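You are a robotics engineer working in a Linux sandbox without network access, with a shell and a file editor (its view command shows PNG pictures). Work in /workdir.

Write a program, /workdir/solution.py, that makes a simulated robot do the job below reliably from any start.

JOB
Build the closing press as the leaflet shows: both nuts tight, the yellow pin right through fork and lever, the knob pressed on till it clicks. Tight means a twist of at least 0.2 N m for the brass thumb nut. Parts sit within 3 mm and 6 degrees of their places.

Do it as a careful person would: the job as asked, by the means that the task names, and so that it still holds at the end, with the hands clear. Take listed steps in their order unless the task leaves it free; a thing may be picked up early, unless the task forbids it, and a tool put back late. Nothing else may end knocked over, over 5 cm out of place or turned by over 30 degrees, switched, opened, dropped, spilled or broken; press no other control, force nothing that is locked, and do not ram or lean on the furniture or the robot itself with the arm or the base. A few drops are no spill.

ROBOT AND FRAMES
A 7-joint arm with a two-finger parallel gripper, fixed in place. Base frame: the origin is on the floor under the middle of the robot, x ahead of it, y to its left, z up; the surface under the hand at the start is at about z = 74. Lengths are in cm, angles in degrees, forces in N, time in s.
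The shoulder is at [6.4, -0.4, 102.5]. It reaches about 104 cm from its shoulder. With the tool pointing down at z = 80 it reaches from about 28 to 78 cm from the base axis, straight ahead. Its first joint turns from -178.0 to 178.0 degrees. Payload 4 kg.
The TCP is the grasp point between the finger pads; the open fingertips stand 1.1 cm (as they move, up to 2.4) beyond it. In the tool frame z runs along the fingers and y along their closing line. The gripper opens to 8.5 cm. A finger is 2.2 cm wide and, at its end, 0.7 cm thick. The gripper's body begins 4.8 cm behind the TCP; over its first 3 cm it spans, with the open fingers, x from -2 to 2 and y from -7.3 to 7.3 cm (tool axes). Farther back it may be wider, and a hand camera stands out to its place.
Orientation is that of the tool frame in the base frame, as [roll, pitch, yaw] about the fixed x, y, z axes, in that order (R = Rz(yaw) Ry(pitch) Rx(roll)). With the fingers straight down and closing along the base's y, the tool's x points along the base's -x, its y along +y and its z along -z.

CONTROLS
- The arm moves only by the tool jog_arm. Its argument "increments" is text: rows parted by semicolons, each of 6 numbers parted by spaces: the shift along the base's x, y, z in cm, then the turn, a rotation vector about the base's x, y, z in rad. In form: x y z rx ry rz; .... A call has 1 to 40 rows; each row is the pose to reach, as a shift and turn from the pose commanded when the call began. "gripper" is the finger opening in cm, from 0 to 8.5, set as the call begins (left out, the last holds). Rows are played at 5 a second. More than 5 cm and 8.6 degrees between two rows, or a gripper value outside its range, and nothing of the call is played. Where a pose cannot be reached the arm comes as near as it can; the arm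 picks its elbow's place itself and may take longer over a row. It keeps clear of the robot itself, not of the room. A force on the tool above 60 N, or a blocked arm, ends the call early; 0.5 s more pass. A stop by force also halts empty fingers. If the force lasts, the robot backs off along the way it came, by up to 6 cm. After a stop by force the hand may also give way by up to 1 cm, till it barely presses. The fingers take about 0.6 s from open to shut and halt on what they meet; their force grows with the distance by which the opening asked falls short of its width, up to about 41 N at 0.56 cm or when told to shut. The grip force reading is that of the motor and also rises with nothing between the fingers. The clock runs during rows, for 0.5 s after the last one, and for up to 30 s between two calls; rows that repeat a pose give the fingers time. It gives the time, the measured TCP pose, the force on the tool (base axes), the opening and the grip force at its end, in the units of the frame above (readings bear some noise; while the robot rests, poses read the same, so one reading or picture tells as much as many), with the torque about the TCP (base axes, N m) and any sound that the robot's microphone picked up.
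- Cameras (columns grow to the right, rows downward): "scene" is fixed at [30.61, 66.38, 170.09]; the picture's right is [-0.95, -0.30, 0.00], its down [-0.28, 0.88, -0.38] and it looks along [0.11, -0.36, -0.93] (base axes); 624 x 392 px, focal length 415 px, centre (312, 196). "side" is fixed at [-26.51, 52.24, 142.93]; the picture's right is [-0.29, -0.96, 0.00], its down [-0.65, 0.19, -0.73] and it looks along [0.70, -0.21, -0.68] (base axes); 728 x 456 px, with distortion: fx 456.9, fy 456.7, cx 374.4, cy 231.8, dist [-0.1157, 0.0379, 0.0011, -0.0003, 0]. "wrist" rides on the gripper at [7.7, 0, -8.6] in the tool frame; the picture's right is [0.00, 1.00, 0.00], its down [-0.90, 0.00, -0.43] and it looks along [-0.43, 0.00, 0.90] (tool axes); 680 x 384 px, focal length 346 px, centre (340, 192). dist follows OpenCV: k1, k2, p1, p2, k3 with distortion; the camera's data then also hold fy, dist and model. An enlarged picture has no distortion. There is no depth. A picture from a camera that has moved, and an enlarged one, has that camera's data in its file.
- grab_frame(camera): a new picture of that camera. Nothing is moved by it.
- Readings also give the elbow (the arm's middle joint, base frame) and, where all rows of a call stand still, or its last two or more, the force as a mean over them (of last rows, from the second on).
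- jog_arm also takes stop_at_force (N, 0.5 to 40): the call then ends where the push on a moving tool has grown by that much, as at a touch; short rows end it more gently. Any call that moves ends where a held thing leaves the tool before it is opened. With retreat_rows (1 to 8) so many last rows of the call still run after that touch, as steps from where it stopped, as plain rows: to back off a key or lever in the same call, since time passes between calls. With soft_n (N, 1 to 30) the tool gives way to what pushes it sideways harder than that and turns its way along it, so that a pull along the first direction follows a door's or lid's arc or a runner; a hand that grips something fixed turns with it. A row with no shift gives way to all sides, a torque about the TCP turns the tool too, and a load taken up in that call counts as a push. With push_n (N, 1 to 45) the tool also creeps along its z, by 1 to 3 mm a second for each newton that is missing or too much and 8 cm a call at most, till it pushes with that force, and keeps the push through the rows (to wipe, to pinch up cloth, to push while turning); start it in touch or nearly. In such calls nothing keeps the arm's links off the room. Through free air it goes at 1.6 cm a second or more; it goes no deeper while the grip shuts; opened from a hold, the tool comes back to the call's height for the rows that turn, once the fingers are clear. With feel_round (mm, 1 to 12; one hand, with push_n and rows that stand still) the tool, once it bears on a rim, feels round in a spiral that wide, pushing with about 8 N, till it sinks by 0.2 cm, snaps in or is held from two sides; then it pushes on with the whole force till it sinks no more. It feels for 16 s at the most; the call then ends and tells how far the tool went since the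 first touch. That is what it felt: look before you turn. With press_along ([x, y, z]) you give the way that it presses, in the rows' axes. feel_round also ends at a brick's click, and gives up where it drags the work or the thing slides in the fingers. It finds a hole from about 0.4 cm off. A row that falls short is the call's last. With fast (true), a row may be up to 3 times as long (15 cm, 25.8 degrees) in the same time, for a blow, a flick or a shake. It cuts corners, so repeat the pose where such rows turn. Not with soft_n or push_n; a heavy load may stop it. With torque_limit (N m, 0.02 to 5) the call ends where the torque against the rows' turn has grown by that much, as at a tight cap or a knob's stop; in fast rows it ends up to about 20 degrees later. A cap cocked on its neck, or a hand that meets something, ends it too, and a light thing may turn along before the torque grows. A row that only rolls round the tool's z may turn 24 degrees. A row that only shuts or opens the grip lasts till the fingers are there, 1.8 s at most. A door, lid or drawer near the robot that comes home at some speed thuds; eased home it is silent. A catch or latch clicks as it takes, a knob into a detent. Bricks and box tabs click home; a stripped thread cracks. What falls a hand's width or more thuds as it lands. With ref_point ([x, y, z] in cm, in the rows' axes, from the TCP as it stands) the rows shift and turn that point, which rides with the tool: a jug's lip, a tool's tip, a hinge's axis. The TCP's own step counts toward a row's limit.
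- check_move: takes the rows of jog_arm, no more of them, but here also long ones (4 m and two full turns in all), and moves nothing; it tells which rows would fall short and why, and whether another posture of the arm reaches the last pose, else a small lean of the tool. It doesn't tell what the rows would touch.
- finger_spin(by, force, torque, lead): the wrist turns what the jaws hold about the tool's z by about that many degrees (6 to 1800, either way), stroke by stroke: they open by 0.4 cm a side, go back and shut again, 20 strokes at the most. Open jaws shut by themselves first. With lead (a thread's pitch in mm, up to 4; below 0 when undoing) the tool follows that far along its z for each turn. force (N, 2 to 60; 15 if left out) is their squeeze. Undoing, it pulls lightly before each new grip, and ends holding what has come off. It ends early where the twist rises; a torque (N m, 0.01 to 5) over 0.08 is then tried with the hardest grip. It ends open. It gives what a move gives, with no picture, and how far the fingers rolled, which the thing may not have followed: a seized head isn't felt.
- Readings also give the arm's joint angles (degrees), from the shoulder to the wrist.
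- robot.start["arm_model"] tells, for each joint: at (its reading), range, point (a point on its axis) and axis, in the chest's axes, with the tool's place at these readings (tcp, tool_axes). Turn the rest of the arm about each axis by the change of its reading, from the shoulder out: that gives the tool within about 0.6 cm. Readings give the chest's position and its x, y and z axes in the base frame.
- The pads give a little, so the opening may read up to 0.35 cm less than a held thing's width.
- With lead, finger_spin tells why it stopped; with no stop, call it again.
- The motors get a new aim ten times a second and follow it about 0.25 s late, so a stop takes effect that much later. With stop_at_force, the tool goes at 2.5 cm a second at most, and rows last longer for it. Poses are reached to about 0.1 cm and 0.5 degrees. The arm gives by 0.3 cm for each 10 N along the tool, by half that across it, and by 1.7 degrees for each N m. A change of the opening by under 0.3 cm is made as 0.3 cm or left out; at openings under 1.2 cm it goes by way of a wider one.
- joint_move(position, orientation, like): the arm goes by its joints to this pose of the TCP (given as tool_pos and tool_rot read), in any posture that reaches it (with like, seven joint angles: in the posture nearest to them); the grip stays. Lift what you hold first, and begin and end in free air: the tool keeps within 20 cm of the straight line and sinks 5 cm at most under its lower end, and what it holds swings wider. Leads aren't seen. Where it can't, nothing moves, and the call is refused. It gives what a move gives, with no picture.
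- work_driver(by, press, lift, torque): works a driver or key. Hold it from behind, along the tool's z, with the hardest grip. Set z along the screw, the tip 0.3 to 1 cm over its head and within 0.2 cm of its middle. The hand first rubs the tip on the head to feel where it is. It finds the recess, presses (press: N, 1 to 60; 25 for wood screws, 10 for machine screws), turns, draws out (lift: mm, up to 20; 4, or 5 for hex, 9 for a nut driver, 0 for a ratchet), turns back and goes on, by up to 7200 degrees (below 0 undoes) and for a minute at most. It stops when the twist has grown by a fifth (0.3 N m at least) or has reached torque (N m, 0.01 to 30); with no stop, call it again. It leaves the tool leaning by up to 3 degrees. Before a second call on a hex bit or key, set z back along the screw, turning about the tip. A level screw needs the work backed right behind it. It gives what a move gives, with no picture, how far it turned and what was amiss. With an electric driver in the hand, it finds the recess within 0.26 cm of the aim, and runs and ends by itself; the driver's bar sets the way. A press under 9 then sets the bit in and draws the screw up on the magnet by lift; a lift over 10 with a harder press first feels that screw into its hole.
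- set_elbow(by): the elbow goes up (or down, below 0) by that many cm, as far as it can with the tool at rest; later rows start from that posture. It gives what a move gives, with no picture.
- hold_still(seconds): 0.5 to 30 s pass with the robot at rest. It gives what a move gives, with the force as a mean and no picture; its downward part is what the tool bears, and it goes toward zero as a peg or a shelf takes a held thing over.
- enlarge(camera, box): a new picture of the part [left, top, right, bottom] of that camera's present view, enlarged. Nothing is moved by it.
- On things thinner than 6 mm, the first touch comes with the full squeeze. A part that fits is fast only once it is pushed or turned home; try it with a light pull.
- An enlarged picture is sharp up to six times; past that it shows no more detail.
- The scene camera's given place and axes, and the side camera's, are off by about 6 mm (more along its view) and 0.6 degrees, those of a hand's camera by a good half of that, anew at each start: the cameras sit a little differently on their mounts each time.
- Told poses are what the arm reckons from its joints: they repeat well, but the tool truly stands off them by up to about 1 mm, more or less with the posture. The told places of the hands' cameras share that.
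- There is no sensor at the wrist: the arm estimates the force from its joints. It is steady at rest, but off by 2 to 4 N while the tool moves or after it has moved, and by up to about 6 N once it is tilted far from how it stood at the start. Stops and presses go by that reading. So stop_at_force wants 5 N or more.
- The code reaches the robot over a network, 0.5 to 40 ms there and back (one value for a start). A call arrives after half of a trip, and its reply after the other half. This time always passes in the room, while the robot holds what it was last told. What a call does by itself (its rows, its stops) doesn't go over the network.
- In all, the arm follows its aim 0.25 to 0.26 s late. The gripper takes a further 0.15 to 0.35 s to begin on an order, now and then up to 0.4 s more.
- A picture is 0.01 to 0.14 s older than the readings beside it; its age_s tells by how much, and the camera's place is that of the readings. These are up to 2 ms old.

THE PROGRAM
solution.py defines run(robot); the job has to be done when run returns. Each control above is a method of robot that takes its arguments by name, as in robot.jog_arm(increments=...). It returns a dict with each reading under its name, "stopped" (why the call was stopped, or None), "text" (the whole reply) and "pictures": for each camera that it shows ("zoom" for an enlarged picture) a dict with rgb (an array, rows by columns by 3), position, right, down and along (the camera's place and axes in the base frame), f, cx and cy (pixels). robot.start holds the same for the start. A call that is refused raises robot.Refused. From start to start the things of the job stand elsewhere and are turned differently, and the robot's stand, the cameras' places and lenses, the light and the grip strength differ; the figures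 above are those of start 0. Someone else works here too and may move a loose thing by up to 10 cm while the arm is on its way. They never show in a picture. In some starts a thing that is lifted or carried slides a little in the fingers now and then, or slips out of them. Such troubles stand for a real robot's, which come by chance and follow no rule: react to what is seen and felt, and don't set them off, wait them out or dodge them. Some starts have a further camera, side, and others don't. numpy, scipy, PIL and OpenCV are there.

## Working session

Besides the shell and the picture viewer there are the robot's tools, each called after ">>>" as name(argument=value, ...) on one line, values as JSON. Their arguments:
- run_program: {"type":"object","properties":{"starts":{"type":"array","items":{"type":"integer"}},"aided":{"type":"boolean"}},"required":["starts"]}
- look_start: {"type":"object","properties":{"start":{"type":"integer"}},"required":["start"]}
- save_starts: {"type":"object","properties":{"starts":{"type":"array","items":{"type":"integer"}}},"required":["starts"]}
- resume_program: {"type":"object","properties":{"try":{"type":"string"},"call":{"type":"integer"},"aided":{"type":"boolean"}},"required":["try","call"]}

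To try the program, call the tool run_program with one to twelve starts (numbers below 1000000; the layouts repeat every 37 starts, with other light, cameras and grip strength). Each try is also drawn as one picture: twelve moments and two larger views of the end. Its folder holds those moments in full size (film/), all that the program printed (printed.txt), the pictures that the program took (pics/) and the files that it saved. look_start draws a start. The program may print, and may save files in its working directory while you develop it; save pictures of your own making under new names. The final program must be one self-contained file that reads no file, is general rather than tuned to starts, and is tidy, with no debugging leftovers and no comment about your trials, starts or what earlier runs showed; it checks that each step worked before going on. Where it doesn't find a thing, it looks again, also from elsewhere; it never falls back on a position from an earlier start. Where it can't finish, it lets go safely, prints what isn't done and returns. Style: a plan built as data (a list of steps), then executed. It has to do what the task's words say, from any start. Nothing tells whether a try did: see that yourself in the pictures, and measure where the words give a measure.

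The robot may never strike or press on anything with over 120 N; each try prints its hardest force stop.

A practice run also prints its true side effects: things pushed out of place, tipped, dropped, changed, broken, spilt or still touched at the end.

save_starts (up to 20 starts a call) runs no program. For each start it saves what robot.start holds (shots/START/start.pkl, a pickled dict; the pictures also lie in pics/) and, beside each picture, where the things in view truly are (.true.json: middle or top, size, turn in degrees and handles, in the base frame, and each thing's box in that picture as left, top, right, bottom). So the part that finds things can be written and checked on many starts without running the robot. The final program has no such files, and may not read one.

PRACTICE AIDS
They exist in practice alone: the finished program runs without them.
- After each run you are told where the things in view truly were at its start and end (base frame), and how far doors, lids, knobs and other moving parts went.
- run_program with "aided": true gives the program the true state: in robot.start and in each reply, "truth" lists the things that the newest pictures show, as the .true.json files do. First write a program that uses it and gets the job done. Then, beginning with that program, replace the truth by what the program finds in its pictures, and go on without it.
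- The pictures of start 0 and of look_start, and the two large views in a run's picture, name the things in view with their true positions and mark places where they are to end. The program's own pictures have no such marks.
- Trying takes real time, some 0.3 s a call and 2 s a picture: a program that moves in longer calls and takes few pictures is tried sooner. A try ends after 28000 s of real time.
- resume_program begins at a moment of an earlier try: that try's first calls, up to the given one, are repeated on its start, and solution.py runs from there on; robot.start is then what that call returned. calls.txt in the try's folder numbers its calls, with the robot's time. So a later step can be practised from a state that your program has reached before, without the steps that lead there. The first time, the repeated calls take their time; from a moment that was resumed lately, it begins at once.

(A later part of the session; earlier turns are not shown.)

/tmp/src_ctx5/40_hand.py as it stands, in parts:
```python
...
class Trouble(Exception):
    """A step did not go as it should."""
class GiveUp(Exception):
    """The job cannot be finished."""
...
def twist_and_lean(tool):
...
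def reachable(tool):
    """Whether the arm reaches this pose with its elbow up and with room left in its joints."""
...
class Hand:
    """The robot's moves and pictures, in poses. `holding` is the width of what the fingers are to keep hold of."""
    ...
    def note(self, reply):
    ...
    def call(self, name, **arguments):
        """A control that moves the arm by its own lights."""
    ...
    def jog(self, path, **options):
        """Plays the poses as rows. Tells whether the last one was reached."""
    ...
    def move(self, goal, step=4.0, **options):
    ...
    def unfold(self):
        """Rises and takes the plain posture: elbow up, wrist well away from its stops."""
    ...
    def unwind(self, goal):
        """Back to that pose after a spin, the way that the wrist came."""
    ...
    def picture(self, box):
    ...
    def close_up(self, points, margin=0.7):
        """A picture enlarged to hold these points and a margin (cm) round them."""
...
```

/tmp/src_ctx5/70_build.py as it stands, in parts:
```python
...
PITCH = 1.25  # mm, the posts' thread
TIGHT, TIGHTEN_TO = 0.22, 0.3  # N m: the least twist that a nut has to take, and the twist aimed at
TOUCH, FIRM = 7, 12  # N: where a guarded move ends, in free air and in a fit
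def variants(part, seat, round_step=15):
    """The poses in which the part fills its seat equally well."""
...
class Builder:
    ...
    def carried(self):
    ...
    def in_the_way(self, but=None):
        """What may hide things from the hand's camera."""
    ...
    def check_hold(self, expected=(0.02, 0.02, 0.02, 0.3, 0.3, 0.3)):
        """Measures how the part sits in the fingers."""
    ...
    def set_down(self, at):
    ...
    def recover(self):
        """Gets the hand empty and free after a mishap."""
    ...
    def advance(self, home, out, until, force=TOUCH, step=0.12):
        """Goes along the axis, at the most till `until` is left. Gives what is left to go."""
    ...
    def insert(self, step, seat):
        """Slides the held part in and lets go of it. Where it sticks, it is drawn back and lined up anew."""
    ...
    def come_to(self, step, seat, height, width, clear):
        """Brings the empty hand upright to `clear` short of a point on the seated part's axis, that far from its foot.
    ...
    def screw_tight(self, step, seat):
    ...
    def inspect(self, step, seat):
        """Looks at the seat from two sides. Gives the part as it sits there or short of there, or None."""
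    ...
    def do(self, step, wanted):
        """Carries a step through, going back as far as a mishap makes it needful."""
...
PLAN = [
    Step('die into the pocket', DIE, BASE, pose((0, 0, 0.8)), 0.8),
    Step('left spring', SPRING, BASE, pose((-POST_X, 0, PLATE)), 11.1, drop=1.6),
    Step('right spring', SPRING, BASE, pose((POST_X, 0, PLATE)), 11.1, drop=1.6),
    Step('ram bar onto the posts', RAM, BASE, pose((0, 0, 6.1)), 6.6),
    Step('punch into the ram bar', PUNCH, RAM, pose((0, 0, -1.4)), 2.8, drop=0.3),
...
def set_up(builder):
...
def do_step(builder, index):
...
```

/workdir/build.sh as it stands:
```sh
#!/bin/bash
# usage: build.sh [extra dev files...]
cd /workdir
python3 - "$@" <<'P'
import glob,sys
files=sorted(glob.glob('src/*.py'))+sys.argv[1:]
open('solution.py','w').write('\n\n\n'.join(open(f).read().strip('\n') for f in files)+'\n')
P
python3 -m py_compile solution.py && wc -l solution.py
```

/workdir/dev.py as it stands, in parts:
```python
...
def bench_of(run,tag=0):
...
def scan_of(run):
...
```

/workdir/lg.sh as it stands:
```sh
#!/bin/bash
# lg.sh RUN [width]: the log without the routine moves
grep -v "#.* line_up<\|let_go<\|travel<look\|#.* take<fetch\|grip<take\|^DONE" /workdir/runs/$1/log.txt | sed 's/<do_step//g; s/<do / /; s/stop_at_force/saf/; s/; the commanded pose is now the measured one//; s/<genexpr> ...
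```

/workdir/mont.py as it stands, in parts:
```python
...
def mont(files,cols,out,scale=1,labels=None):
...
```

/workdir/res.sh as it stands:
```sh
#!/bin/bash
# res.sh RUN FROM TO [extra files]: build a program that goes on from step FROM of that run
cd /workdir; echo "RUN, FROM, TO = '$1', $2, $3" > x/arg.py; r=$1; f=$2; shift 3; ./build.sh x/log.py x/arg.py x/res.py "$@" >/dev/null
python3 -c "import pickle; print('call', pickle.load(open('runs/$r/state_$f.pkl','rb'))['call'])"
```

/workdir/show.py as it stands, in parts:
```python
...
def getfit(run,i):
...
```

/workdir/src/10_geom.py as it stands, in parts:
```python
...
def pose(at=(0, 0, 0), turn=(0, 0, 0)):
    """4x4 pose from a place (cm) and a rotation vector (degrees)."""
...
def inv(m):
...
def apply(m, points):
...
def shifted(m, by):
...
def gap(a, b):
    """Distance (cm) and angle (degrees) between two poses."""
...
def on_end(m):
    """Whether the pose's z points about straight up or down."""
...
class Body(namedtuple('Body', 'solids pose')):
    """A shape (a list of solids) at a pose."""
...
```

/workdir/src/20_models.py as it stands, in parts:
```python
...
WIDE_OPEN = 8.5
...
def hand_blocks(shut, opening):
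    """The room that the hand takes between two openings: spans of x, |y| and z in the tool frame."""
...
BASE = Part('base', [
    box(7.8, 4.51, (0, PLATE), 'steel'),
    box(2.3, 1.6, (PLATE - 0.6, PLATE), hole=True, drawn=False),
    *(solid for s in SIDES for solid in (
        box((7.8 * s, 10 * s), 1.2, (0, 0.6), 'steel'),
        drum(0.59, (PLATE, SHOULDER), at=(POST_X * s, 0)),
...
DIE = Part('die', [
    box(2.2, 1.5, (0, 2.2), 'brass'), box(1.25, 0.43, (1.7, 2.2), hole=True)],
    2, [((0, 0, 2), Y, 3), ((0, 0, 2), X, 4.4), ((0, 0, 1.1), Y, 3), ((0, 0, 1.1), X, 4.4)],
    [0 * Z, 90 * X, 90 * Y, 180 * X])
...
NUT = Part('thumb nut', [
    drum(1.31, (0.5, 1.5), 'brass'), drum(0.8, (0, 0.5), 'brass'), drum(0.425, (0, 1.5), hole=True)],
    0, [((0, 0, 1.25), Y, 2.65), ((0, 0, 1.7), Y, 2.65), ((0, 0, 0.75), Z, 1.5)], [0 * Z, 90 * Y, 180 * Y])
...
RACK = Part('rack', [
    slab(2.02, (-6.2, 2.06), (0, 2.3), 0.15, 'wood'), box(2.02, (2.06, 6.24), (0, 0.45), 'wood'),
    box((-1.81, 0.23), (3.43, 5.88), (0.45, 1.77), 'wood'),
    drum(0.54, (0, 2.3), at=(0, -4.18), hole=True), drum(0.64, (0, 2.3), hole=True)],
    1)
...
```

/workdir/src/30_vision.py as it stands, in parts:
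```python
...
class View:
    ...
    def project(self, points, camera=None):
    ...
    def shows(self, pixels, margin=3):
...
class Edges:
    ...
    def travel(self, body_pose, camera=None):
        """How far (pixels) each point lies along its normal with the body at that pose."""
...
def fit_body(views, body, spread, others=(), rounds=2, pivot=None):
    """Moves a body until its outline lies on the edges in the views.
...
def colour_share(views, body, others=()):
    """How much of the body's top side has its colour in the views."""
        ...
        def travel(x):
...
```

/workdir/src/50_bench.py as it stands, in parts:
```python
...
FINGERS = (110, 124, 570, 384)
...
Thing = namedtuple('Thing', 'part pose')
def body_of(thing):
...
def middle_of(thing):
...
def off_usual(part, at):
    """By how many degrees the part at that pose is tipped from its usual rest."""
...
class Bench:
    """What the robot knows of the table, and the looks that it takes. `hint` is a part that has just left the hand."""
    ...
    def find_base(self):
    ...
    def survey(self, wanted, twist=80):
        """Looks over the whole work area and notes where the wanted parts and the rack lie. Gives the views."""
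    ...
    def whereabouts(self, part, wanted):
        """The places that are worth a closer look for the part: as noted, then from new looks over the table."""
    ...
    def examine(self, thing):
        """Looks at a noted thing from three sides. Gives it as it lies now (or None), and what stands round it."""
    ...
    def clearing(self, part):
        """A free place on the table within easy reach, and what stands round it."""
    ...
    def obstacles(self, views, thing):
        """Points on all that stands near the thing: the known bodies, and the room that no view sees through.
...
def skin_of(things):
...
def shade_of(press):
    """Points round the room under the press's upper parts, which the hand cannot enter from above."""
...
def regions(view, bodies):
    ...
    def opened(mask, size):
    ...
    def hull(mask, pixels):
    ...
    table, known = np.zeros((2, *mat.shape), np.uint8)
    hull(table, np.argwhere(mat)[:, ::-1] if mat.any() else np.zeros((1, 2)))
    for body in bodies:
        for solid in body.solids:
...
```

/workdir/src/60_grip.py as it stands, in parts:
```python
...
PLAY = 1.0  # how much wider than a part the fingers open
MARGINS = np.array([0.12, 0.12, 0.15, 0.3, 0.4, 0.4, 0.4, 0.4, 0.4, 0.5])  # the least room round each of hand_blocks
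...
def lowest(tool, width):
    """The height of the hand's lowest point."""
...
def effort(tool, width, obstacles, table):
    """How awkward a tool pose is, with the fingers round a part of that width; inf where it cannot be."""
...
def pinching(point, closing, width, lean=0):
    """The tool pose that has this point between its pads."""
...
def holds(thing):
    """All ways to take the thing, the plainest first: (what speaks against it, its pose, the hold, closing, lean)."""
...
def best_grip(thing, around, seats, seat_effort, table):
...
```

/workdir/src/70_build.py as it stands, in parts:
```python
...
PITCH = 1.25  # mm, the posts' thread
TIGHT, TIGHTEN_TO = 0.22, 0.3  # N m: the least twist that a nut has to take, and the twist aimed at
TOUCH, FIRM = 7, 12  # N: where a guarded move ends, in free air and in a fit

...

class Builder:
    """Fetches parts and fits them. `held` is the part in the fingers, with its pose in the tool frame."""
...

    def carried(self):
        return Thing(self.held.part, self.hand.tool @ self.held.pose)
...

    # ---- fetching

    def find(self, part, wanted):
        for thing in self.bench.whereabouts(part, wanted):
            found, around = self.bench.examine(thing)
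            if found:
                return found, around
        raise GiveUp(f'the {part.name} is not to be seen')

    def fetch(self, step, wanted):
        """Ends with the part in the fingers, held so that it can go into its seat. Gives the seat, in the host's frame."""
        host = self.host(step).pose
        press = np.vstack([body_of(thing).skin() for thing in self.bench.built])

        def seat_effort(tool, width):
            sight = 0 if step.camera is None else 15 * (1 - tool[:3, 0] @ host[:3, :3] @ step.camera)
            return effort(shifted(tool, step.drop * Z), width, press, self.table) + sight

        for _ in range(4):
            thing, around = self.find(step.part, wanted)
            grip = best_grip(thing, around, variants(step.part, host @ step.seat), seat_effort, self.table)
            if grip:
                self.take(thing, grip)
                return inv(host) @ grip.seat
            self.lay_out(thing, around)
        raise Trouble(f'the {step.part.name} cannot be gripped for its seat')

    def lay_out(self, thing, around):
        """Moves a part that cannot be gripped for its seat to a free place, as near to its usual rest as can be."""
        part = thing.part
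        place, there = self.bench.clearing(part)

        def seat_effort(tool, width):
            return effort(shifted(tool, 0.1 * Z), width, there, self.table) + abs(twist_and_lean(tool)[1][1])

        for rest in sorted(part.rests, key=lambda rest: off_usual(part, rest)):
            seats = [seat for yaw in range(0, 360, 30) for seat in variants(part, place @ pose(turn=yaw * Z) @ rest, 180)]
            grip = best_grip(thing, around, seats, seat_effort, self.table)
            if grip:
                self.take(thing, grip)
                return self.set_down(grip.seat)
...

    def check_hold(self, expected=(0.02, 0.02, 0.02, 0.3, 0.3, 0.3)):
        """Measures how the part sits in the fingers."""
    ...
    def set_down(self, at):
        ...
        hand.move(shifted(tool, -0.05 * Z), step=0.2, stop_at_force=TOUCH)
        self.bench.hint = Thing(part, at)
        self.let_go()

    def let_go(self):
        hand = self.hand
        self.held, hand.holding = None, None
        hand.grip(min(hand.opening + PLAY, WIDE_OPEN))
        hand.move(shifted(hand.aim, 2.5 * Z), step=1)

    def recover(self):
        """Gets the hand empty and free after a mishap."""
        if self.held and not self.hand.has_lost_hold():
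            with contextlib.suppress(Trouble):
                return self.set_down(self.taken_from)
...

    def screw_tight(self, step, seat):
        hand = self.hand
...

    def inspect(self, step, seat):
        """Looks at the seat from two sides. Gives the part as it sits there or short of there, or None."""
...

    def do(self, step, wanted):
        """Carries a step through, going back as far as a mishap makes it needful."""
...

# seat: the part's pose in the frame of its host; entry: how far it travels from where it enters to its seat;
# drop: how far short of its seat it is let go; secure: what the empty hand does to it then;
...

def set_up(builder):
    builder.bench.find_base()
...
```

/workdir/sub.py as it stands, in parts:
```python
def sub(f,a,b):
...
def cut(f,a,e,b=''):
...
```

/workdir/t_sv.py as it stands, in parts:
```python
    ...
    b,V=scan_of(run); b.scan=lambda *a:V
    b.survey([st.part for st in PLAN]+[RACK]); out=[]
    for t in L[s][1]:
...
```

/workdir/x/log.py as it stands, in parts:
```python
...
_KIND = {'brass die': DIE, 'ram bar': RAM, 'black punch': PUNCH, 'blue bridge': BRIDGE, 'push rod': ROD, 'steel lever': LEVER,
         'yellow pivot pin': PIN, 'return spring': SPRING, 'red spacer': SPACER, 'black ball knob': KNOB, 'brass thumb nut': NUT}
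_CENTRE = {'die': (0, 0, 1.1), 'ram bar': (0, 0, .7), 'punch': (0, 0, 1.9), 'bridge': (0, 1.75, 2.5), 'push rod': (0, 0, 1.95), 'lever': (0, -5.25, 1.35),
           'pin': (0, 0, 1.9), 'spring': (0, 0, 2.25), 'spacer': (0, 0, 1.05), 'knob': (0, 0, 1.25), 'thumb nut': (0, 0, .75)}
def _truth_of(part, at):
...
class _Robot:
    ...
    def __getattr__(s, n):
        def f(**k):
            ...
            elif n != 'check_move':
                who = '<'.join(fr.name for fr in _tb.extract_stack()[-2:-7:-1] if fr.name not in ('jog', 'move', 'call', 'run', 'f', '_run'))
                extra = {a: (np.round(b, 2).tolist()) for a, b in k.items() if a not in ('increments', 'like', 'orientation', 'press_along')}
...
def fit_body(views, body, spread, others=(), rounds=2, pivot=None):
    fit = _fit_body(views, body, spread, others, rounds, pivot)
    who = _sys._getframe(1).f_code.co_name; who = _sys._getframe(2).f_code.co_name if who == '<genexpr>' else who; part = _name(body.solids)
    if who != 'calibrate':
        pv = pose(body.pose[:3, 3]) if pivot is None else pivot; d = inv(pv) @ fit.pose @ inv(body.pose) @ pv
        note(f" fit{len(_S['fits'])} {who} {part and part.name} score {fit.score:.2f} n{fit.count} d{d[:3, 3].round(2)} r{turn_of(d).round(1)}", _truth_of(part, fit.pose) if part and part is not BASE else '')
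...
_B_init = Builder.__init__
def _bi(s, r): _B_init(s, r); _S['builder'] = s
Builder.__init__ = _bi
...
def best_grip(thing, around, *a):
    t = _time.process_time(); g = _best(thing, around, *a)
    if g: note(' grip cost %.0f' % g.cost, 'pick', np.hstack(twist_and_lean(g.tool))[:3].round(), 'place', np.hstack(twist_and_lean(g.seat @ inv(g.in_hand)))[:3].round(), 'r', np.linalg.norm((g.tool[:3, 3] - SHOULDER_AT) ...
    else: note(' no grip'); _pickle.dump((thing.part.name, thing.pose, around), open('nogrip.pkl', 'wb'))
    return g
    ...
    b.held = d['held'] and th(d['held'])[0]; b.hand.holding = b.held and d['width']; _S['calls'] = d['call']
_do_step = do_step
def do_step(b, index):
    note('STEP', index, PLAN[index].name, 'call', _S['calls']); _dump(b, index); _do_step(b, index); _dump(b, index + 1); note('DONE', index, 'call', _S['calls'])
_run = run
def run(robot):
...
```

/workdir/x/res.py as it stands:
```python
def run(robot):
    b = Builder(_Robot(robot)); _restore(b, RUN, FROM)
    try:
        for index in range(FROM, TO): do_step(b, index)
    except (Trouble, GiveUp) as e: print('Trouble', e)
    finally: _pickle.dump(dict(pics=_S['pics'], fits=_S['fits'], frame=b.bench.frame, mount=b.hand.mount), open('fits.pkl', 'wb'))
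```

```bash
cd /workdir && sed -i 's/+\[RACK\]); out/); out/' t_sv.py && python3 - <<'E'
from sub import *
cut(U,'class Builder:','    def carried(','''def assembled(frame, steps):
    """The base and the parts of these steps, each in its place."""
    things = [Thing(BASE, frame)]
    for step in steps:
        host = next(thing for thing in things if thing.part is step.host)
        things.append(Thing(step.part, host.pose @ step.seat))
    return things


class Builder:
    """Carries out a plan. `held` is the part in the fingers, with its pose in the tool frame."""

    def __init__(self, robot, plan):
        self.hand = Hand(robot)
        self.bench = Bench(self.hand)
        self.plan, self.held, self.taken_from = plan, None, None

    @property
    def table(self):
        return self.bench.frame[2, 3]

    @property
    def steps_left(self):
        return self.plan[max(len(self.bench.built) - 1, 0):]

    def press_before(self, step):
        return assembled(self.bench.frame, itertools.takewhile(lambda other: other is not step, self.plan))

    def host(self, step):
        return next(thing for thing in self.press_before(step) if thing.part is step.host)

''')
cut(U,'    # ---- fetching','    def check_hold(','''    # ---- fetching

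    def prepare(self):
        """Finds the base and the parts, and moves those away that the growing press would wall in."""
        bench = self.bench
        bench.find_base()
        views = bench.survey([step.part for step in self.plan])
        for part, step in {step.part: step for step in self.plan}.items():
            press = self.press_before(step)
            walls = np.vstack([skin_of(press), shade_of(press)])
            for thing in [t for t in bench.loose if t.part is part and gap(t.pose, bench.frame)[0] < 17]:
                around = bench.obstacles(views, thing)
                for _ in range(4):
                    if lifting_cost(thing, np.vstack([around, walls]), self.table) < AWKWARD:
                        break
                    try:
                        bench.hint = thing
                        thing, around = self.find(part)
                        if self.shift(step, thing, around):
                            break
                    except Trouble:
                        self.recover()
                    thing, around = self.find(part)

    def find(self, part):
        for thing in self.bench.whereabouts(part, [step.part for step in self.steps_left]):
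            found, around = self.bench.examine(thing)
            if found:
                return found, around
        raise GiveUp(f'the {part.name} is not to be seen')

    def grip_for_seat(self, step, thing, around):
        host, press = self.host(step).pose, skin_of(self.press_before(step))

        def seat_effort(tool, width):
            sight = 0 if step.camera is None else 15 * (1 - tool[:3, 0] @ host[:3, :3] @ step.camera)
            return effort(shifted(tool, step.drop * Z), width, press, self.table) + sight

        return best_grip(thing, around, variants(step.part, host @ step.seat), seat_effort, self.table)

    def fetch(self, step):
        """Ends with the part in the fingers, held so that it can go in. Gives its seat, in the host's frame."""
        for _ in range(5):
            thing, around = self.find(step.part)
            grip = self.grip_for_seat(step, thing, around)
            if grip:
                self.take(thing, grip)
                return inv(self.host(step).pose) @ grip.seat
            self.shift(step, thing, around)
        raise Trouble(f'the {step.part.name} cannot be gripped for its seat')

    def shift(self, step, thing, around):
        """Carries an awkward part to a free place or, failing that, drags it into the open. Tells which it was."""
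        liftable = lifting_cost(thing, around, self.table) < np.inf
        grip = liftable and self.grip_for_clearing(step, thing, around)
        if grip:
            self.take(thing, grip)
            self.set_down(grip.seat)
        else:
            self.drag(thing, around)
        return bool(grip)

    def grip_for_clearing(self, step, thing, around):
        """A grip that lays the part on a free place, ready for its seat or else nearer to its usual rest."""
        part = thing.part
        place, there = self.bench.clearing(part)

        def seat_effort(tool, width):
            return effort(shifted(tool, 0.1 * Z), width, there, self.table) + abs(twist_and_lean(tool)[1][1])

        for rest in sorted(part.rests, key=lambda rest: off_usual(part, rest)):
            places = [place @ pose(turn=yaw * Z) @ rest for yaw in range(0, 360, 30)]
            ready = [at for at in places if self.grip_for_seat(step, Thing(part, at), there)]
            for choice in filter(None, (ready, places)):
                seats = [seat for at in choice for seat in variants(part, at, 180)]
                grip = best_grip(thing, around, seats, seat_effort, self.table)
                if grip:
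                    return grip
        return None

    def hover(self, thing, tool, width):
        """Goes over a tool pose at the thing and looks once more. Gives the pose, put right for what it sees."""
        hand, part = self.hand, thing.part
        rise = (min(skin_of([thing])[:, 2].max() - lowest(tool, width), 3) + 1.8) * Z
        hand.travel(shifted(tool, rise), gripper=width and width + PLAY)
        view, others = hand.close_up(skin_of([thing]), 1.2), self.in_the_way()
        turn = 0 if on_end(thing.pose) and not part.fold else 2
        fit = fit_body([view], body_of(thing), (0.15, 0.15, 0, 0, 0, turn), others, pivot=pose(middle_of(thing)))
        if fit.score < (0.45 if colour_share([view], Body(part.solids, fit.pose), others) > 0.2 else 0.7):
            raise Trouble(f'the {part.name} is no longer where it was')
        tool = fit.pose @ inv(thing.pose) @ tool
        hand.move(shifted(tool, rise))
        return tool

    def drag(self, thing, around):
        """Slides a part over the table with the shut fingers pressed on its top."""
        hand, bench = self.hand, self.bench
        bench.loose = [other for other in bench.loose if other is not thing] + [thing]
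        way = best_drag(thing, around, self.table)
        if not way:
            raise Trouble(f'the fingers have no room at the {thing.part.name}')
        tool, shift = self.hover(thing, way[0], 0), way[1]
        hand.move(shifted(tool, -0.5 * Z), step=0.2, stop_at_force=TOUCH)
        hand.move(shifted(hand.aim, -0.35 * Z), step=0.2)
        hand.move(shifted(hand.aim, shift), step=0.25, stop_at_force=FIRM)
        bench.hint = bench.loose[-1] = Thing(thing.part, shifted(thing.pose, (hand.tool - tool)[:3, 3] * (X + Y)))
        self.let_go()

    def take(self, thing, grip):
        hand, part = self.hand, thing.part
        tool = self.hover(thing, grip.tool, grip.width)
        if not hand.move(tool, step=0.5, stop_at_force=TOUCH):
            raise Trouble(f'the fingers met something on the way to the {part.name}')
        hand.grip(0)
        if not -0.45 < hand.opening - grip.width < 0.2:
            hand.grip(grip.width + PLAY)
            raise Trouble(f'the fingers missed the {part.name}')
        self.bench.loose = [other for other in self.bench.loose if other is not thing]
        hand.sounds = ''
        self.held, self.taken_from, hand.holding = Thing(part, grip.in_hand), tool @ grip.in_hand, hand.opening
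        hand.move(shifted(hand.aim, 1.5 * Z), step=0.8)
        self.check_hold((0.15, 0.04, 0.04, 1.5, 0.8, 1))

''')
cut(U,'''        self.bench.hint = Thing(part, at)
        self.let_go()''','    def recover(','''        self.bench.hint = Thing(part, at)
        self.bench.loose.append(self.bench.hint)
        self.let_go()

    def let_go(self):
        """Opens the fingers if they hold something, and draws them up."""
        hand = self.hand
        width, self.held, hand.holding = hand.holding, None, None
        if width:
            hand.grip(min(width + PLAY, WIDE_OPEN))
        hand.move(shifted(hand.aim, 2.5 * Z), step=1)

''')
cut(U,'    def screw_tight(','    def inspect(','''    def screw_tight(self, step, seat, short):
        hand = self.hand
        home, out = self.come_to(step, seat, 1.25, 2.65, 3.5)
        left = self.advance(home, out, max(short - 0.1, 0), step=0.5)
        for _ in range(8):
            reply = hand.call('finger_spin', by=720, lead=PITCH, torque=TIGHTEN_TO)
            left = max(left - reply['fingers rolled'] / 3600 * PITCH, 0)
            hand.unwind(shifted(home, left * out))
            if reply['stopped'] and 'twist' not in reply['stopped']:
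                raise Trouble(f"the nut would not turn ({reply['stopped']})")
            if reply['stopped'] or not left:
                twists = [self.wring() for _ in range(3)]
                note('twists', twists)
                if np.mean(twists[1:]) > TIGHT:
                    return self.let_go()
        raise Trouble('the nut does not come tight')

    def wring(self):
        """Turns the nut between the open fingers by one slow stroke, hard gripped. Gives the twist (N m) that it took."""
        hand, start, opening = self.hand, self.hand.aim, self.hand.opening
        hand.grip(0)
        whole = hand.jog([start @ pose(turn=angle * Z) for angle in range(3, 28, 3)], torque_limit=MOST_TWIST)
        twist = hand.reply['moment'][2] if whole else MOST_TWIST
        hand.grip(opening)
        hand.jog([hand.aim @ pose(turn=angle * Z) for angle in (3, 6)])
        note('twist', twist, hand.reply['moment'][2])
        twist -= hand.reply['moment'][2]
        hand.move(start)
        return twist

    def push_home(self, step, seat, short):
        home, out = self.come_to(step, seat, 4.9, 0, short + 1.5)
        left = self.advance(home, out, -1, 15, 0.2)
        self.advance(home, out, left + 0.6, 2 * FIRM, 0.3)

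    def press_on(self, step, seat, short):
        home, out = self.come_to(step, seat, 3.3, 0, short + 2.3)
        for force in (22, 30, 38):
            self.advance(home, out, -3, force, 0.15)
            self.advance(home, out, 1.2, 40, 0.3)
            if 'snap' in self.hand.sounds or 'click' in self.hand.sounds:
                return
        raise Trouble('the knob has not clicked')

''')
cut(U,'    def do(self','# seat: the part','''    def do(self, step):
        """Carries a step through, going back as far as a mishap makes it needful."""
        seat, secured = None, False
        for _ in range(ATTEMPTS):
            try:
                if seat is None:
                    seat = self.fetch(step)
                    self.insert(step, seat)
                seated, found = Thing(step.part, self.host(step).pose @ seat), self.inspect(step, seat)
                if found and step.secure and not secured:
                    step.secure(self, step, seat, (found.pose - seated.pose)[:3, 3] @ seated.pose[:3, 2])
                    secured, found = True, self.inspect(step, seat)
                note('verdict', found and (middle_of(found) - middle_of(seated), gap(found.pose, seated.pose)[1]))
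                if found and sits_at(found, seated):
                    self.bench.hint = None
                    return self.bench.built.append(seated)
                secured = False
                if not (found and step.secure):
                    seat, self.bench.hint = None, found or self.bench.hint or seated
            except Trouble:
                self.recover()
        raise GiveUp(f'the {step.part.name} does not go into its place')


''')
sub(U,'''def assembled(''','''def sits_at(found, seated):
    return np.linalg.norm(middle_of(found) - middle_of(seated)) < 0.25 and gap(found.pose, seated.pose)[1] < 5


def assembled(''')
sub(U,'''TIGHT, TIGHTEN_TO = 0.22, 0.3  # N m: the least twist that a nut has to take, and the twist aimed at
''','''TIGHT, TIGHTEN_TO, MOST_TWIST = 0.24, 0.3, 0.7  # N m on a nut: the least that counts, the spin's aim, the limit
ATTEMPTS = 12
AWKWARD = 70  # the cost above which a grip is not relied on
''')
cut(U,'def set_up(',None,'''def run(robot):
    builder = Builder(robot, PLAN)
    try:
        builder.prepare()
        for step in PLAN:
            builder.do(step)
    except (GiveUp, Trouble, robot.Refused) as reason:
        print(f'Stopped: {reason}. Not done:', ', '.join(step.name for step in builder.steps_left))
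        with contextlib.suppress(Trouble, robot.Refused):
            builder.recover()
    with contextlib.suppress(Trouble, robot.Refused):
        builder.hand.unfold()
''')
sub(L,"def _bi(s, r): _B_init(s, r);","def _bi(s, r, p): _B_init(s, r, p);")
cut(L,"_do_step = do_step","_run = run",'''_do = Builder.do
def _do_step(b, step):
    index = [s is step for s in PLAN].index(True)
    note('STEP', index, step.name, 'call', _S['calls']); _dump(b, index); _do(b, step); _dump(b, index + 1); note('DONE', index, 'call', _S['calls'])
Builder.do = _do_step
_G_init = GiveUp.__init__
def _gi(s, *a): note('GAVE UP', *a); Exception.__init__(s, *a)
GiveUp.__init__ = _gi
_drag = best_drag
def best_drag(thing, around, table):
    w = _drag(thing, around, table); note('DRAG', thing.part.name, w and w[1]); return w
_clear = Bench.clearing
def _cl(s, part):
    r = _clear(s, part); note('STAGE', part.name, apply(inv(s.frame), r[0][:3, 3])); return r
Bench.clearing = _cl
''')
sub(L,"""    if g: note(' grip cost""","""    who = _sys._getframe(2).f_code.co_name
    if who not in ('fetch', 'shift', 'prepare'): return g
    if g: note(' grip', who, thing.part.name, 'cost""")
sub(L,"else: note(' no grip');","else: note(' no grip', who, thing.part.name);")
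sub(L,"    if who != 'calibrate':","    if who != 'calibrate' and not any(fr.name == 'candidates' for fr in _tb.extract_stack()[-5:]):")
sub(L,"('jog', 'move', 'call', 'run', 'f', '_run')","('jog', 'move', 'call', 'run', 'f', '_run', '_do_step')")
sub('x/res.py',"Builder(_Robot(robot))","Builder(_Robot(robot), PLAN)")
sub('x/res.py',"do_step(b, index)","b.do(PLAN[index])")
sub(L,"'brass thumb nut': NUT}","'brass thumb nut': NUT, 'pin rack': RACK}")
sub(L,"'thumb nut': (0, 0, .75)}","'thumb nut': (0, 0, .75), 'rack': (0, 0, 1.15)}")
E
sed -i 's/\\|no grip"/\\|no grip f\\|^DRAG\\|^STAGE"/' tr.sh; sed -i 's/#.\* take<fetch/#.* take<\\|#.* hover</' lg.sh
cat > t_ob.py <<'E'
from show import *
import time
for run,i,tag in (('029_start1',6,0),('029_start5',114,8),('029_start6',94,4),('029_start17',45,3)):
    f,V,O,part=getfit(run,i); b,d=bench_of(run,tag); b2,W=scan_of(run); b2.scan=lambda *a:W; b2.survey([s.part for s in PLAN])
    th=Thing(part,f['fit'][0]); b.loose=[t for t in b.loose if gap(t.pose,th.pose)[0]>1 and not (t.part is DIE)]+[t for t in b2.loose if t.part is RACK]+[th]
    t0=time.time(); ar=b.obstacles(V,th); t1=time.time()
    B=Builder.__new__(Builder); B.bench=b; B.plan=PLAN
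    g=B.grip_for_seat(PLAN[tag],th,ar); t2=time.time(); c=lifting_cost(th,ar,B.table); t3=time.time(); w=best_drag(th,ar,B.table)
    print(run,len(ar),g and g.cost,c,w and (twist_and_lean(w[0]),b.frame[:3,:3].T@w[1]),np.diff([t0,t1,t2,t3,time.time()]))
E
python3 t_ob.py
```

```text
029_start1 12435 None inf ((np.float64(6.93772895437068), array([-0., -0.,  0.])), array([-1.546,  5.798,  0.   ])) [0.22  0.033 0.199 0.463]
029_start5 18180 None inf None [0.221 2.652 1.736 2.269]
029_start6 14790 36.86933647336019 17.5785006294496 ((np.float64(1.9633267634295686), array([-0., -0.,  0.])), array([ 1.733, -0.998,  0.   ])) [0.225 0.427 0.032 0.338]
029_start17 11725 None inf ((np.float64(63.87920822044485), array([-0., -0.,  0.])), array([ 4.829, -1.295,  0.   ])) [0.249 0.355 0.241 0.626]
```

```bash
cd /workdir && cat > t_ob2.py <<'E'
from show import *
run,i,tag='029_start1',6,0
f,V,O,part=getfit(run,i); b,d=bench_of(run,tag)
th=Thing(part,f['fit'][0]); b.loose=[t for t in b.loose if not (t.part is DIE)]+[th]
ar=b.obstacles(V,th); table=b.frame[2,3]
print(th.pose[:3,3],table,th.pose[:3,2])
for against,at,(point,axis,width),closing,lean in holds(th):
    if lean: continue
    tool=pinching(apply(at,point),closing,width,lean); blocks=hand_blocks(width,width+PLAY)
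    local=apply(inv(tool),ar); local[:,1]=np.abs(local[:,1])
    out=np.linalg.norm(np.maximum(blocks[:,None,:,0]-local,local-blocks[:,None,:,1]).clip(0),axis=2)
    k=(out.min(1)/MARGINS).argmin(); print(point,axis,twist_and_lean(tool)[0].round(),reachable(tool),k,out.min(1)[k],apply(inv(th.pose),ar[out[k].argmin()]))
E
python3 t_ob2.py
```

```text
[29.223 30.887 76.113] 74.06992973034978 [ 0. -0. -1.]
(0, 0, 2) [0. 1. 0.] -177.0 True 2 0.0 [-0.652 -3.242  2.004]
(0, 0, 2) [0. 1. 0.] 3.0 True 2 0.0 [-0.652 -3.242  2.004]
(0, 0, 2) [1. 0. 0.] -87.0 True 3 0.0 [-3.788 -1.515 -1.356]
(0, 0, 2) [1. 0. 0.] 93.0 True 3 0.0 [-3.788 -1.515 -1.356]
(0, 0, 1.1) [0. 1. 0.] -177.0 True 2 0.0 [-0.652 -3.242 -0.016]
(0, 0, 1.1) [0. 1. 0.] 3.0 True 2 0.0 [-0.652 -3.242 -0.016]
(0, 0, 1.1) [1. 0. 0.] -87.0 True 3 0.0 [-4.967 -1.733 -4.856]
(0, 0, 1.1) [1. 0. 0.] 93.0 True 3 0.0 [-4.967 -1.733 -4.856]
```

```bash
cd /workdir && cat >> dev.py <<'E'
def draw_pts(V,ar,table,out='v/a.png',k=1):
    ims=[]
    for v in V:
        im=v.rgb[:,:,::-1].copy()
        for p,z in zip(v.project(ar),ar[:,2]):
            if v.shows(p): cv2.circle(im,tuple(np.rint(p).astype(int).tolist()),0,(255,0,0) if z<table-0.3 else (0,int(min(255,max(0,z-table)*25)),255),-1)
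        ims.append(im)
    mont(ims,3,out,k)
E
cat >> t_ob2.py <<'E'
draw_pts(V,ar,table)
E
python3 t_ob2.py >/dev/null
```

```text
(no output)
```

View /workdir/v/a.png

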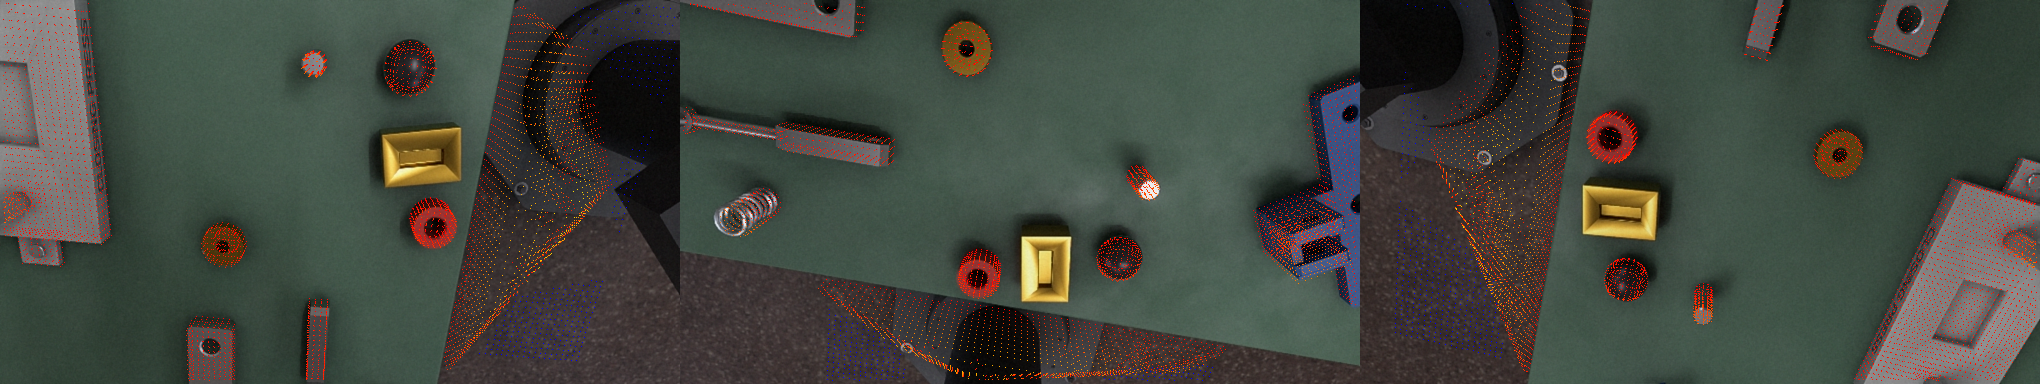

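```bash
cd /workdir && python3 - <<'E'
from sub import *
sub(B,"""    hull(table, np.argwhere(mat)[:, ::-1] if mat.any() else np.zeros((1, 2)))
""","""    patches = ndimage.label(opened(mat, 9))[0]
    large = (patches > 0) & (np.bincount(patches.flat)[patches] > 0.008 * mat.size)
    hull(table, np.argwhere(large)[:, ::-1] if large.any() else np.zeros((1, 2)))
""")
E
sed -i "s/'029_start1',6,0/'029_start1',8,0/" t_ob.py t_ob2.py; python3 t_ob2.py | tail -8; python3 t_ob.py; ./res.sh 029_start4 8 10
```

```text
(0, 0, 2) [0. 1. 0.] 3.0 True 2 0.0 [-0.654  3.241  2.206]
(0, 0, 2) [0. 1. 0.] -177.0 True 2 0.0 [-0.654  3.241  2.206]
(0, 0, 2) [1. 0. 0.] -87.0 True 3 3.0893971127767714 [-1.366  3.14   2.246]
(0, 0, 2) [1. 0. 0.] 93.0 True 3 3.0893971127767714 [-1.366  3.14   2.246]
(0, 0, 1.1) [0. 1. 0.] 3.0 True 2 0.0 [-0.654  3.241  2.206]
(0, 0, 1.1) [0. 1. 0.] -177.0 True 2 0.0 [-0.654  3.241  2.206]
(0, 0, 1.1) [1. 0. 0.] -87.0 True 3 2.3424743399630374 [-1.366  3.14   2.246]
(0, 0, 1.1) [1. 0. 0.] 93.0 True 3 2.3424743399630374 [-1.366  3.14   2.246]
029_start1 11323 182.94270221138535 24.749938061004393 ((np.float64(6.93645493057413), array([-0., -0.,  0.])), array([-1.546,  5.798,  0.   ])) [0.267 0.221 0.016 0.479]
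029_start5 18181 None inf None [0.256 3.084 2.036 2.736]
029_start6 14790 36.86933647336019 17.5785006294496 ((np.float64(1.9633267634295686), array([-0., -0.,  0.])), array([ 1.733, -0.998,  0.   ])) [0.282 0.498 0.04  0.515]
029_start17 11725 None inf ((np.float64(63.87920822044485), array([-0., -0.,  0.])), array([ 4.829, -1.295,  0.   ])) [0.451 0.421 0.286 0.729]
call 272
```

```bash
cd /workdir && python3 - <<'E'
from sub import *
sub(U,"""        for _ in range(5):
            thing, around = self.find(step.part)
            grip = self.grip_for_seat(step, thing, around)
            if grip:
""","""        for shifts in range(5):
            thing, around = self.find(step.part)
            grip = self.grip_for_seat(step, thing, around)
            if grip and (shifts or grip.cost < 2 * AWKWARD):
""")
sub(U,"AWKWARD = 70  # the cost above which a grip is not relied on","AWKWARD = 65  # the cost, at one end of a carry, above which a grip is better avoided")
E
cat > x/yaw.py <<'E'
_wring = Builder.wring
def _w(b):
    def yaw():
        b.hand.picture(FINGERS); t = min((t for t in _S['truth'] if t['name'] == 'brass thumb nut'), key=lambda t: np.linalg.norm(t['centre'] - b.hand.tool[:3, 3])); return t['yaw']
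    a = yaw(); r = _wring(b); note('WRING', r, 'yaw', a, yaw()); return r
Builder.wring = _w
E
./res.sh 029_start4 8 10 x/yaw.py
```

```text
call 272
```

>>> resume_program(try="029_start4", call=272, aided=true)

```text
start 4: the program ran to its end; ended at 996 s after 132 calls; force stops 0; side effects: none; picture: runs/031_start4/film.png
truly, at the start (base frame, cm): brass die middle [28.0, 33.2, 75.1], turned -52.0 degrees; ram bar middle [9.2, 55.8, 74.7], turned -51.0 degrees; black punch middle [42.1, 39.0, 75.9], turned -119.0 degrees; blue bridge middle [35.2, 20.5, 76.5], turned 180.0 degrees; push rod middle [43.8, 42.5, 75.9], turned 91.0 degrees; steel lever middle [17.3, 32.8, 75.4], turned 10.0 degrees; yellow pivot pin middle [54.8, 42.7, 74.6], turned 6.0 degrees; return spring middle [23.0, 58.3, 76.2], turned 23.0 degrees; red spacer middle [22.0, 64.8, 75.0], turned 108.0 degrees; return spring middle [16.7, 57.5, 76.2], turned 83.0 degrees; red spacer middle [42.2, 52.7, 75.0], turned -122.0 degrees; black ball knob middle [22.2, 40.2, 75.3], turned 159.0 degrees; brass thumb nut middle [15.1, 46.7, 74.7], turned -87.0 degrees; brass thumb nut middle [33.3, 56.2, 74.7], turned 113.0 degrees; pin rack middle [47.0, 36.4, 75.1], turned -45.0 degrees
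truly, at the end (base frame, cm): brass die middle [32.2, 47.1, 75.9], turned -45.0 degrees; ram bar middle [32.2, 47.0, 80.8], turned -45.0 degrees; black punch middle [32.2, 47.0, 80.6], turned 168.0 degrees; blue bridge middle [33.4, 48.2, 86.1], turned -45.0 degrees; push rod middle [43.8, 42.5, 75.9], turned 91.0 degrees; steel lever middle [17.3, 32.8, 75.4], turned 10.0 degrees; yellow pivot pin middle [54.8, 42.7, 74.6], turned 6.0 degrees; return spring middle [28.3, 50.9, 77.8], turned 1.0 degrees; red spacer middle [28.3, 50.9, 82.5], turned 109.0 degrees; return spring middle [36.1, 43.1, 77.8], turned 76.0 degrees; red spacer middle [36.0, 43.1, 82.5], turned -138.0 degrees; black ball knob middle [22.2, 40.2, 75.3], turned 159.0 degrees; brass thumb nut middle [36.0, 43.1, 85.7], turned -139.0 degrees; brass thumb nut middle [28.3, 50.9, 85.7], turned 85.0 degrees; pin rack middle [47.0, 36.4, 75.1], turned -45.0 degrees; leaflet middle [50.8, 67.6, 87.3], turned -46.0 degrees
```

```bash
cd /workdir && grep "^twist\|WRING\|finger_spin\|TROUBLE\|verdict\| wring<" runs/031_start4/log.txt | grep -v "grip<" | grep -v "wring<[a-z_<]*  p" | cut -c1-250
```

```text
  #303 t594 finger_spin screw_tight<do {'by': 720, 'lead': 1.25, 'torque': 0.3} p[28.31, 50.92, 88.28] F[-0.4, -0.8, -0.1] w4.03 q3=20 q7=-100  {'fingers rolled': 720.0, 'strokes': 5}
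  #306 t650 finger_spin screw_tight<do {'by': 720, 'lead': 1.25, 'torque': 0.3} p[28.3, 50.91, 87.92] F[-0.3, -0.1, 0.0] w3.95 q3=14 q7=-103  {'fingers rolled': 720.0, 'strokes': 5}
  #309 t705 finger_spin screw_tight<do {'by': 720, 'lead': 1.25, 'torque': 0.3} p[28.28, 50.94, 87.73] F[1.4, 0.2, 1.0] w3.89 q3=13 q7=-104  {'fingers rolled': 720.0, 'strokes': 5}
  #314 t715  wring<_w<screw_tight<do {'torque_limit': 0.7} p[28.33, 50.89, 87.81] F[2.9, 2.8, -1.1] w2.55 q3=-26 q7=28  
twist 0.17 0.0
WRING 0.17 yaw 135.0 108.0
  #321 t724  wring<_w<screw_tight<do {'torque_limit': 0.7} p[28.33, 50.86, 87.75] F[1.8, 1.3, 1.2] w2.69 q3=-26 q7=28  
twist 0.28 0.03
WRING 0.25 yaw 108.0 91.0
  #328 t734  wring<_w<screw_tight<do {'torque_limit': 0.7} p[28.31, 50.9, 87.81] F[2.5, 3.0, -0.7] w2.69 q3=-26 q7=28  
twist 0.44 0.04
WRING 0.4 yaw 91.0 85.0
twists [0.17, 0.25, 0.4]
verdict (array([-0.09,  0.11, -0.06]), np.float64(1.7362025661164702))
  #369 t839 finger_spin screw_tight<do {'by': 720, 'lead': 1.25, 'torque': 0.3} p[36.01, 43.2, 88.26] F[0.0, 0.7, -0.2] w4.09 q3=20 q7=-89  {'fingers rolled': 720.0, 'strokes': 5}
  #372 t895 finger_spin screw_tight<do {'by': 720, 'lead': 1.25, 'torque': 0.3} p[36.03, 43.17, 88.01] F[0.1, 0.7, -0.3] w4.09 q3=16 q7=-92  {'fingers rolled': 720.0, 'strokes': 5}
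  #375 t951 finger_spin screw_tight<do {'by': 720, 'lead': 1.25, 'torque': 0.3} p[36.06, 43.21, 87.72] F[-0.4, -0.5, 0.0] w4.09 q3=14 q7=-92  {'fingers rolled': 720.0, 'strokes': 5}
  #380 t964  wring<_w<screw_tight<do {'torque_limit': 0.7} p[36.08, 43.17, 87.93] F[0.3, 1.4, 2.8] w2.69 q3=-26 q7=39  
twist 0.1 0.0
WRING 0.1 yaw -95.0 -120.0
  #387 t974  wring<_w<screw_tight<do {'torque_limit': 0.7} p[36.1, 43.19, 87.9] F[1.5, 0.7, -0.3] w2.6 q3=-26 q7=39  
twist 0.6 0.06
WRING 0.54 yaw -120.0 -138.0
  #394 t983  wring<_w<screw_tight<do {'torque_limit': 0.7} p[36.1, 43.18, 87.85] F[1.1, -0.4, -0.5] w2.6 q3=-26 q7=40 stopped in row 9: the torque grew by the amount asked; the commanded pose is now the measured one 
twist 0.7 -0.1
WRING 0.8 yaw -138.0 -139.0
twists [0.1, 0.54, 0.7999999999999999]
verdict (array([-0.03,  0.1 , -0.12]), np.float64(1.8376565496470514))
```

```bash
cd /workdir && python3 - <<'E'
from sub import *
sub(U,"""            if reply['stopped'] or not left:
                twists = [self.wring() for _ in range(3)]
                note('twists', twists)
                if np.mean(twists[1:]) > TIGHT:
                    return self.let_go()
""","""            twists = [0.0]
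            while (reply['stopped'] or not left) and len(twists) < 6:
                twists.append(self.wring())
                note('twists', twists)
                if min(twists[-2:]) > TIGHT:
                    return self.let_go()
""")
sub(U,"0.24, 0.3, 0.7","0.24, 0.3, 0.55")
sub(U,"""        for shifts in range(5):""","""        for _ in range(5):""")
sub(U,"""            if grip and (shifts or grip.cost < 2 * AWKWARD):""","""            if grip and (grip.cost < 2 * AWKWARD or step.name in self.shifted_for):""")
sub(U,"""        liftable = lifting_cost""","""        self.shifted_for.add(step.name)
        liftable = lifting_cost""")
sub(U,"""        self.plan, self.held, self.taken_from = plan, None, None
""","""        self.plan, self.shifted_for = plan, set()
        self.held, self.taken_from = None, None
""")
E
./build.sh x/log.py
```

```text
1759 solution.py
```

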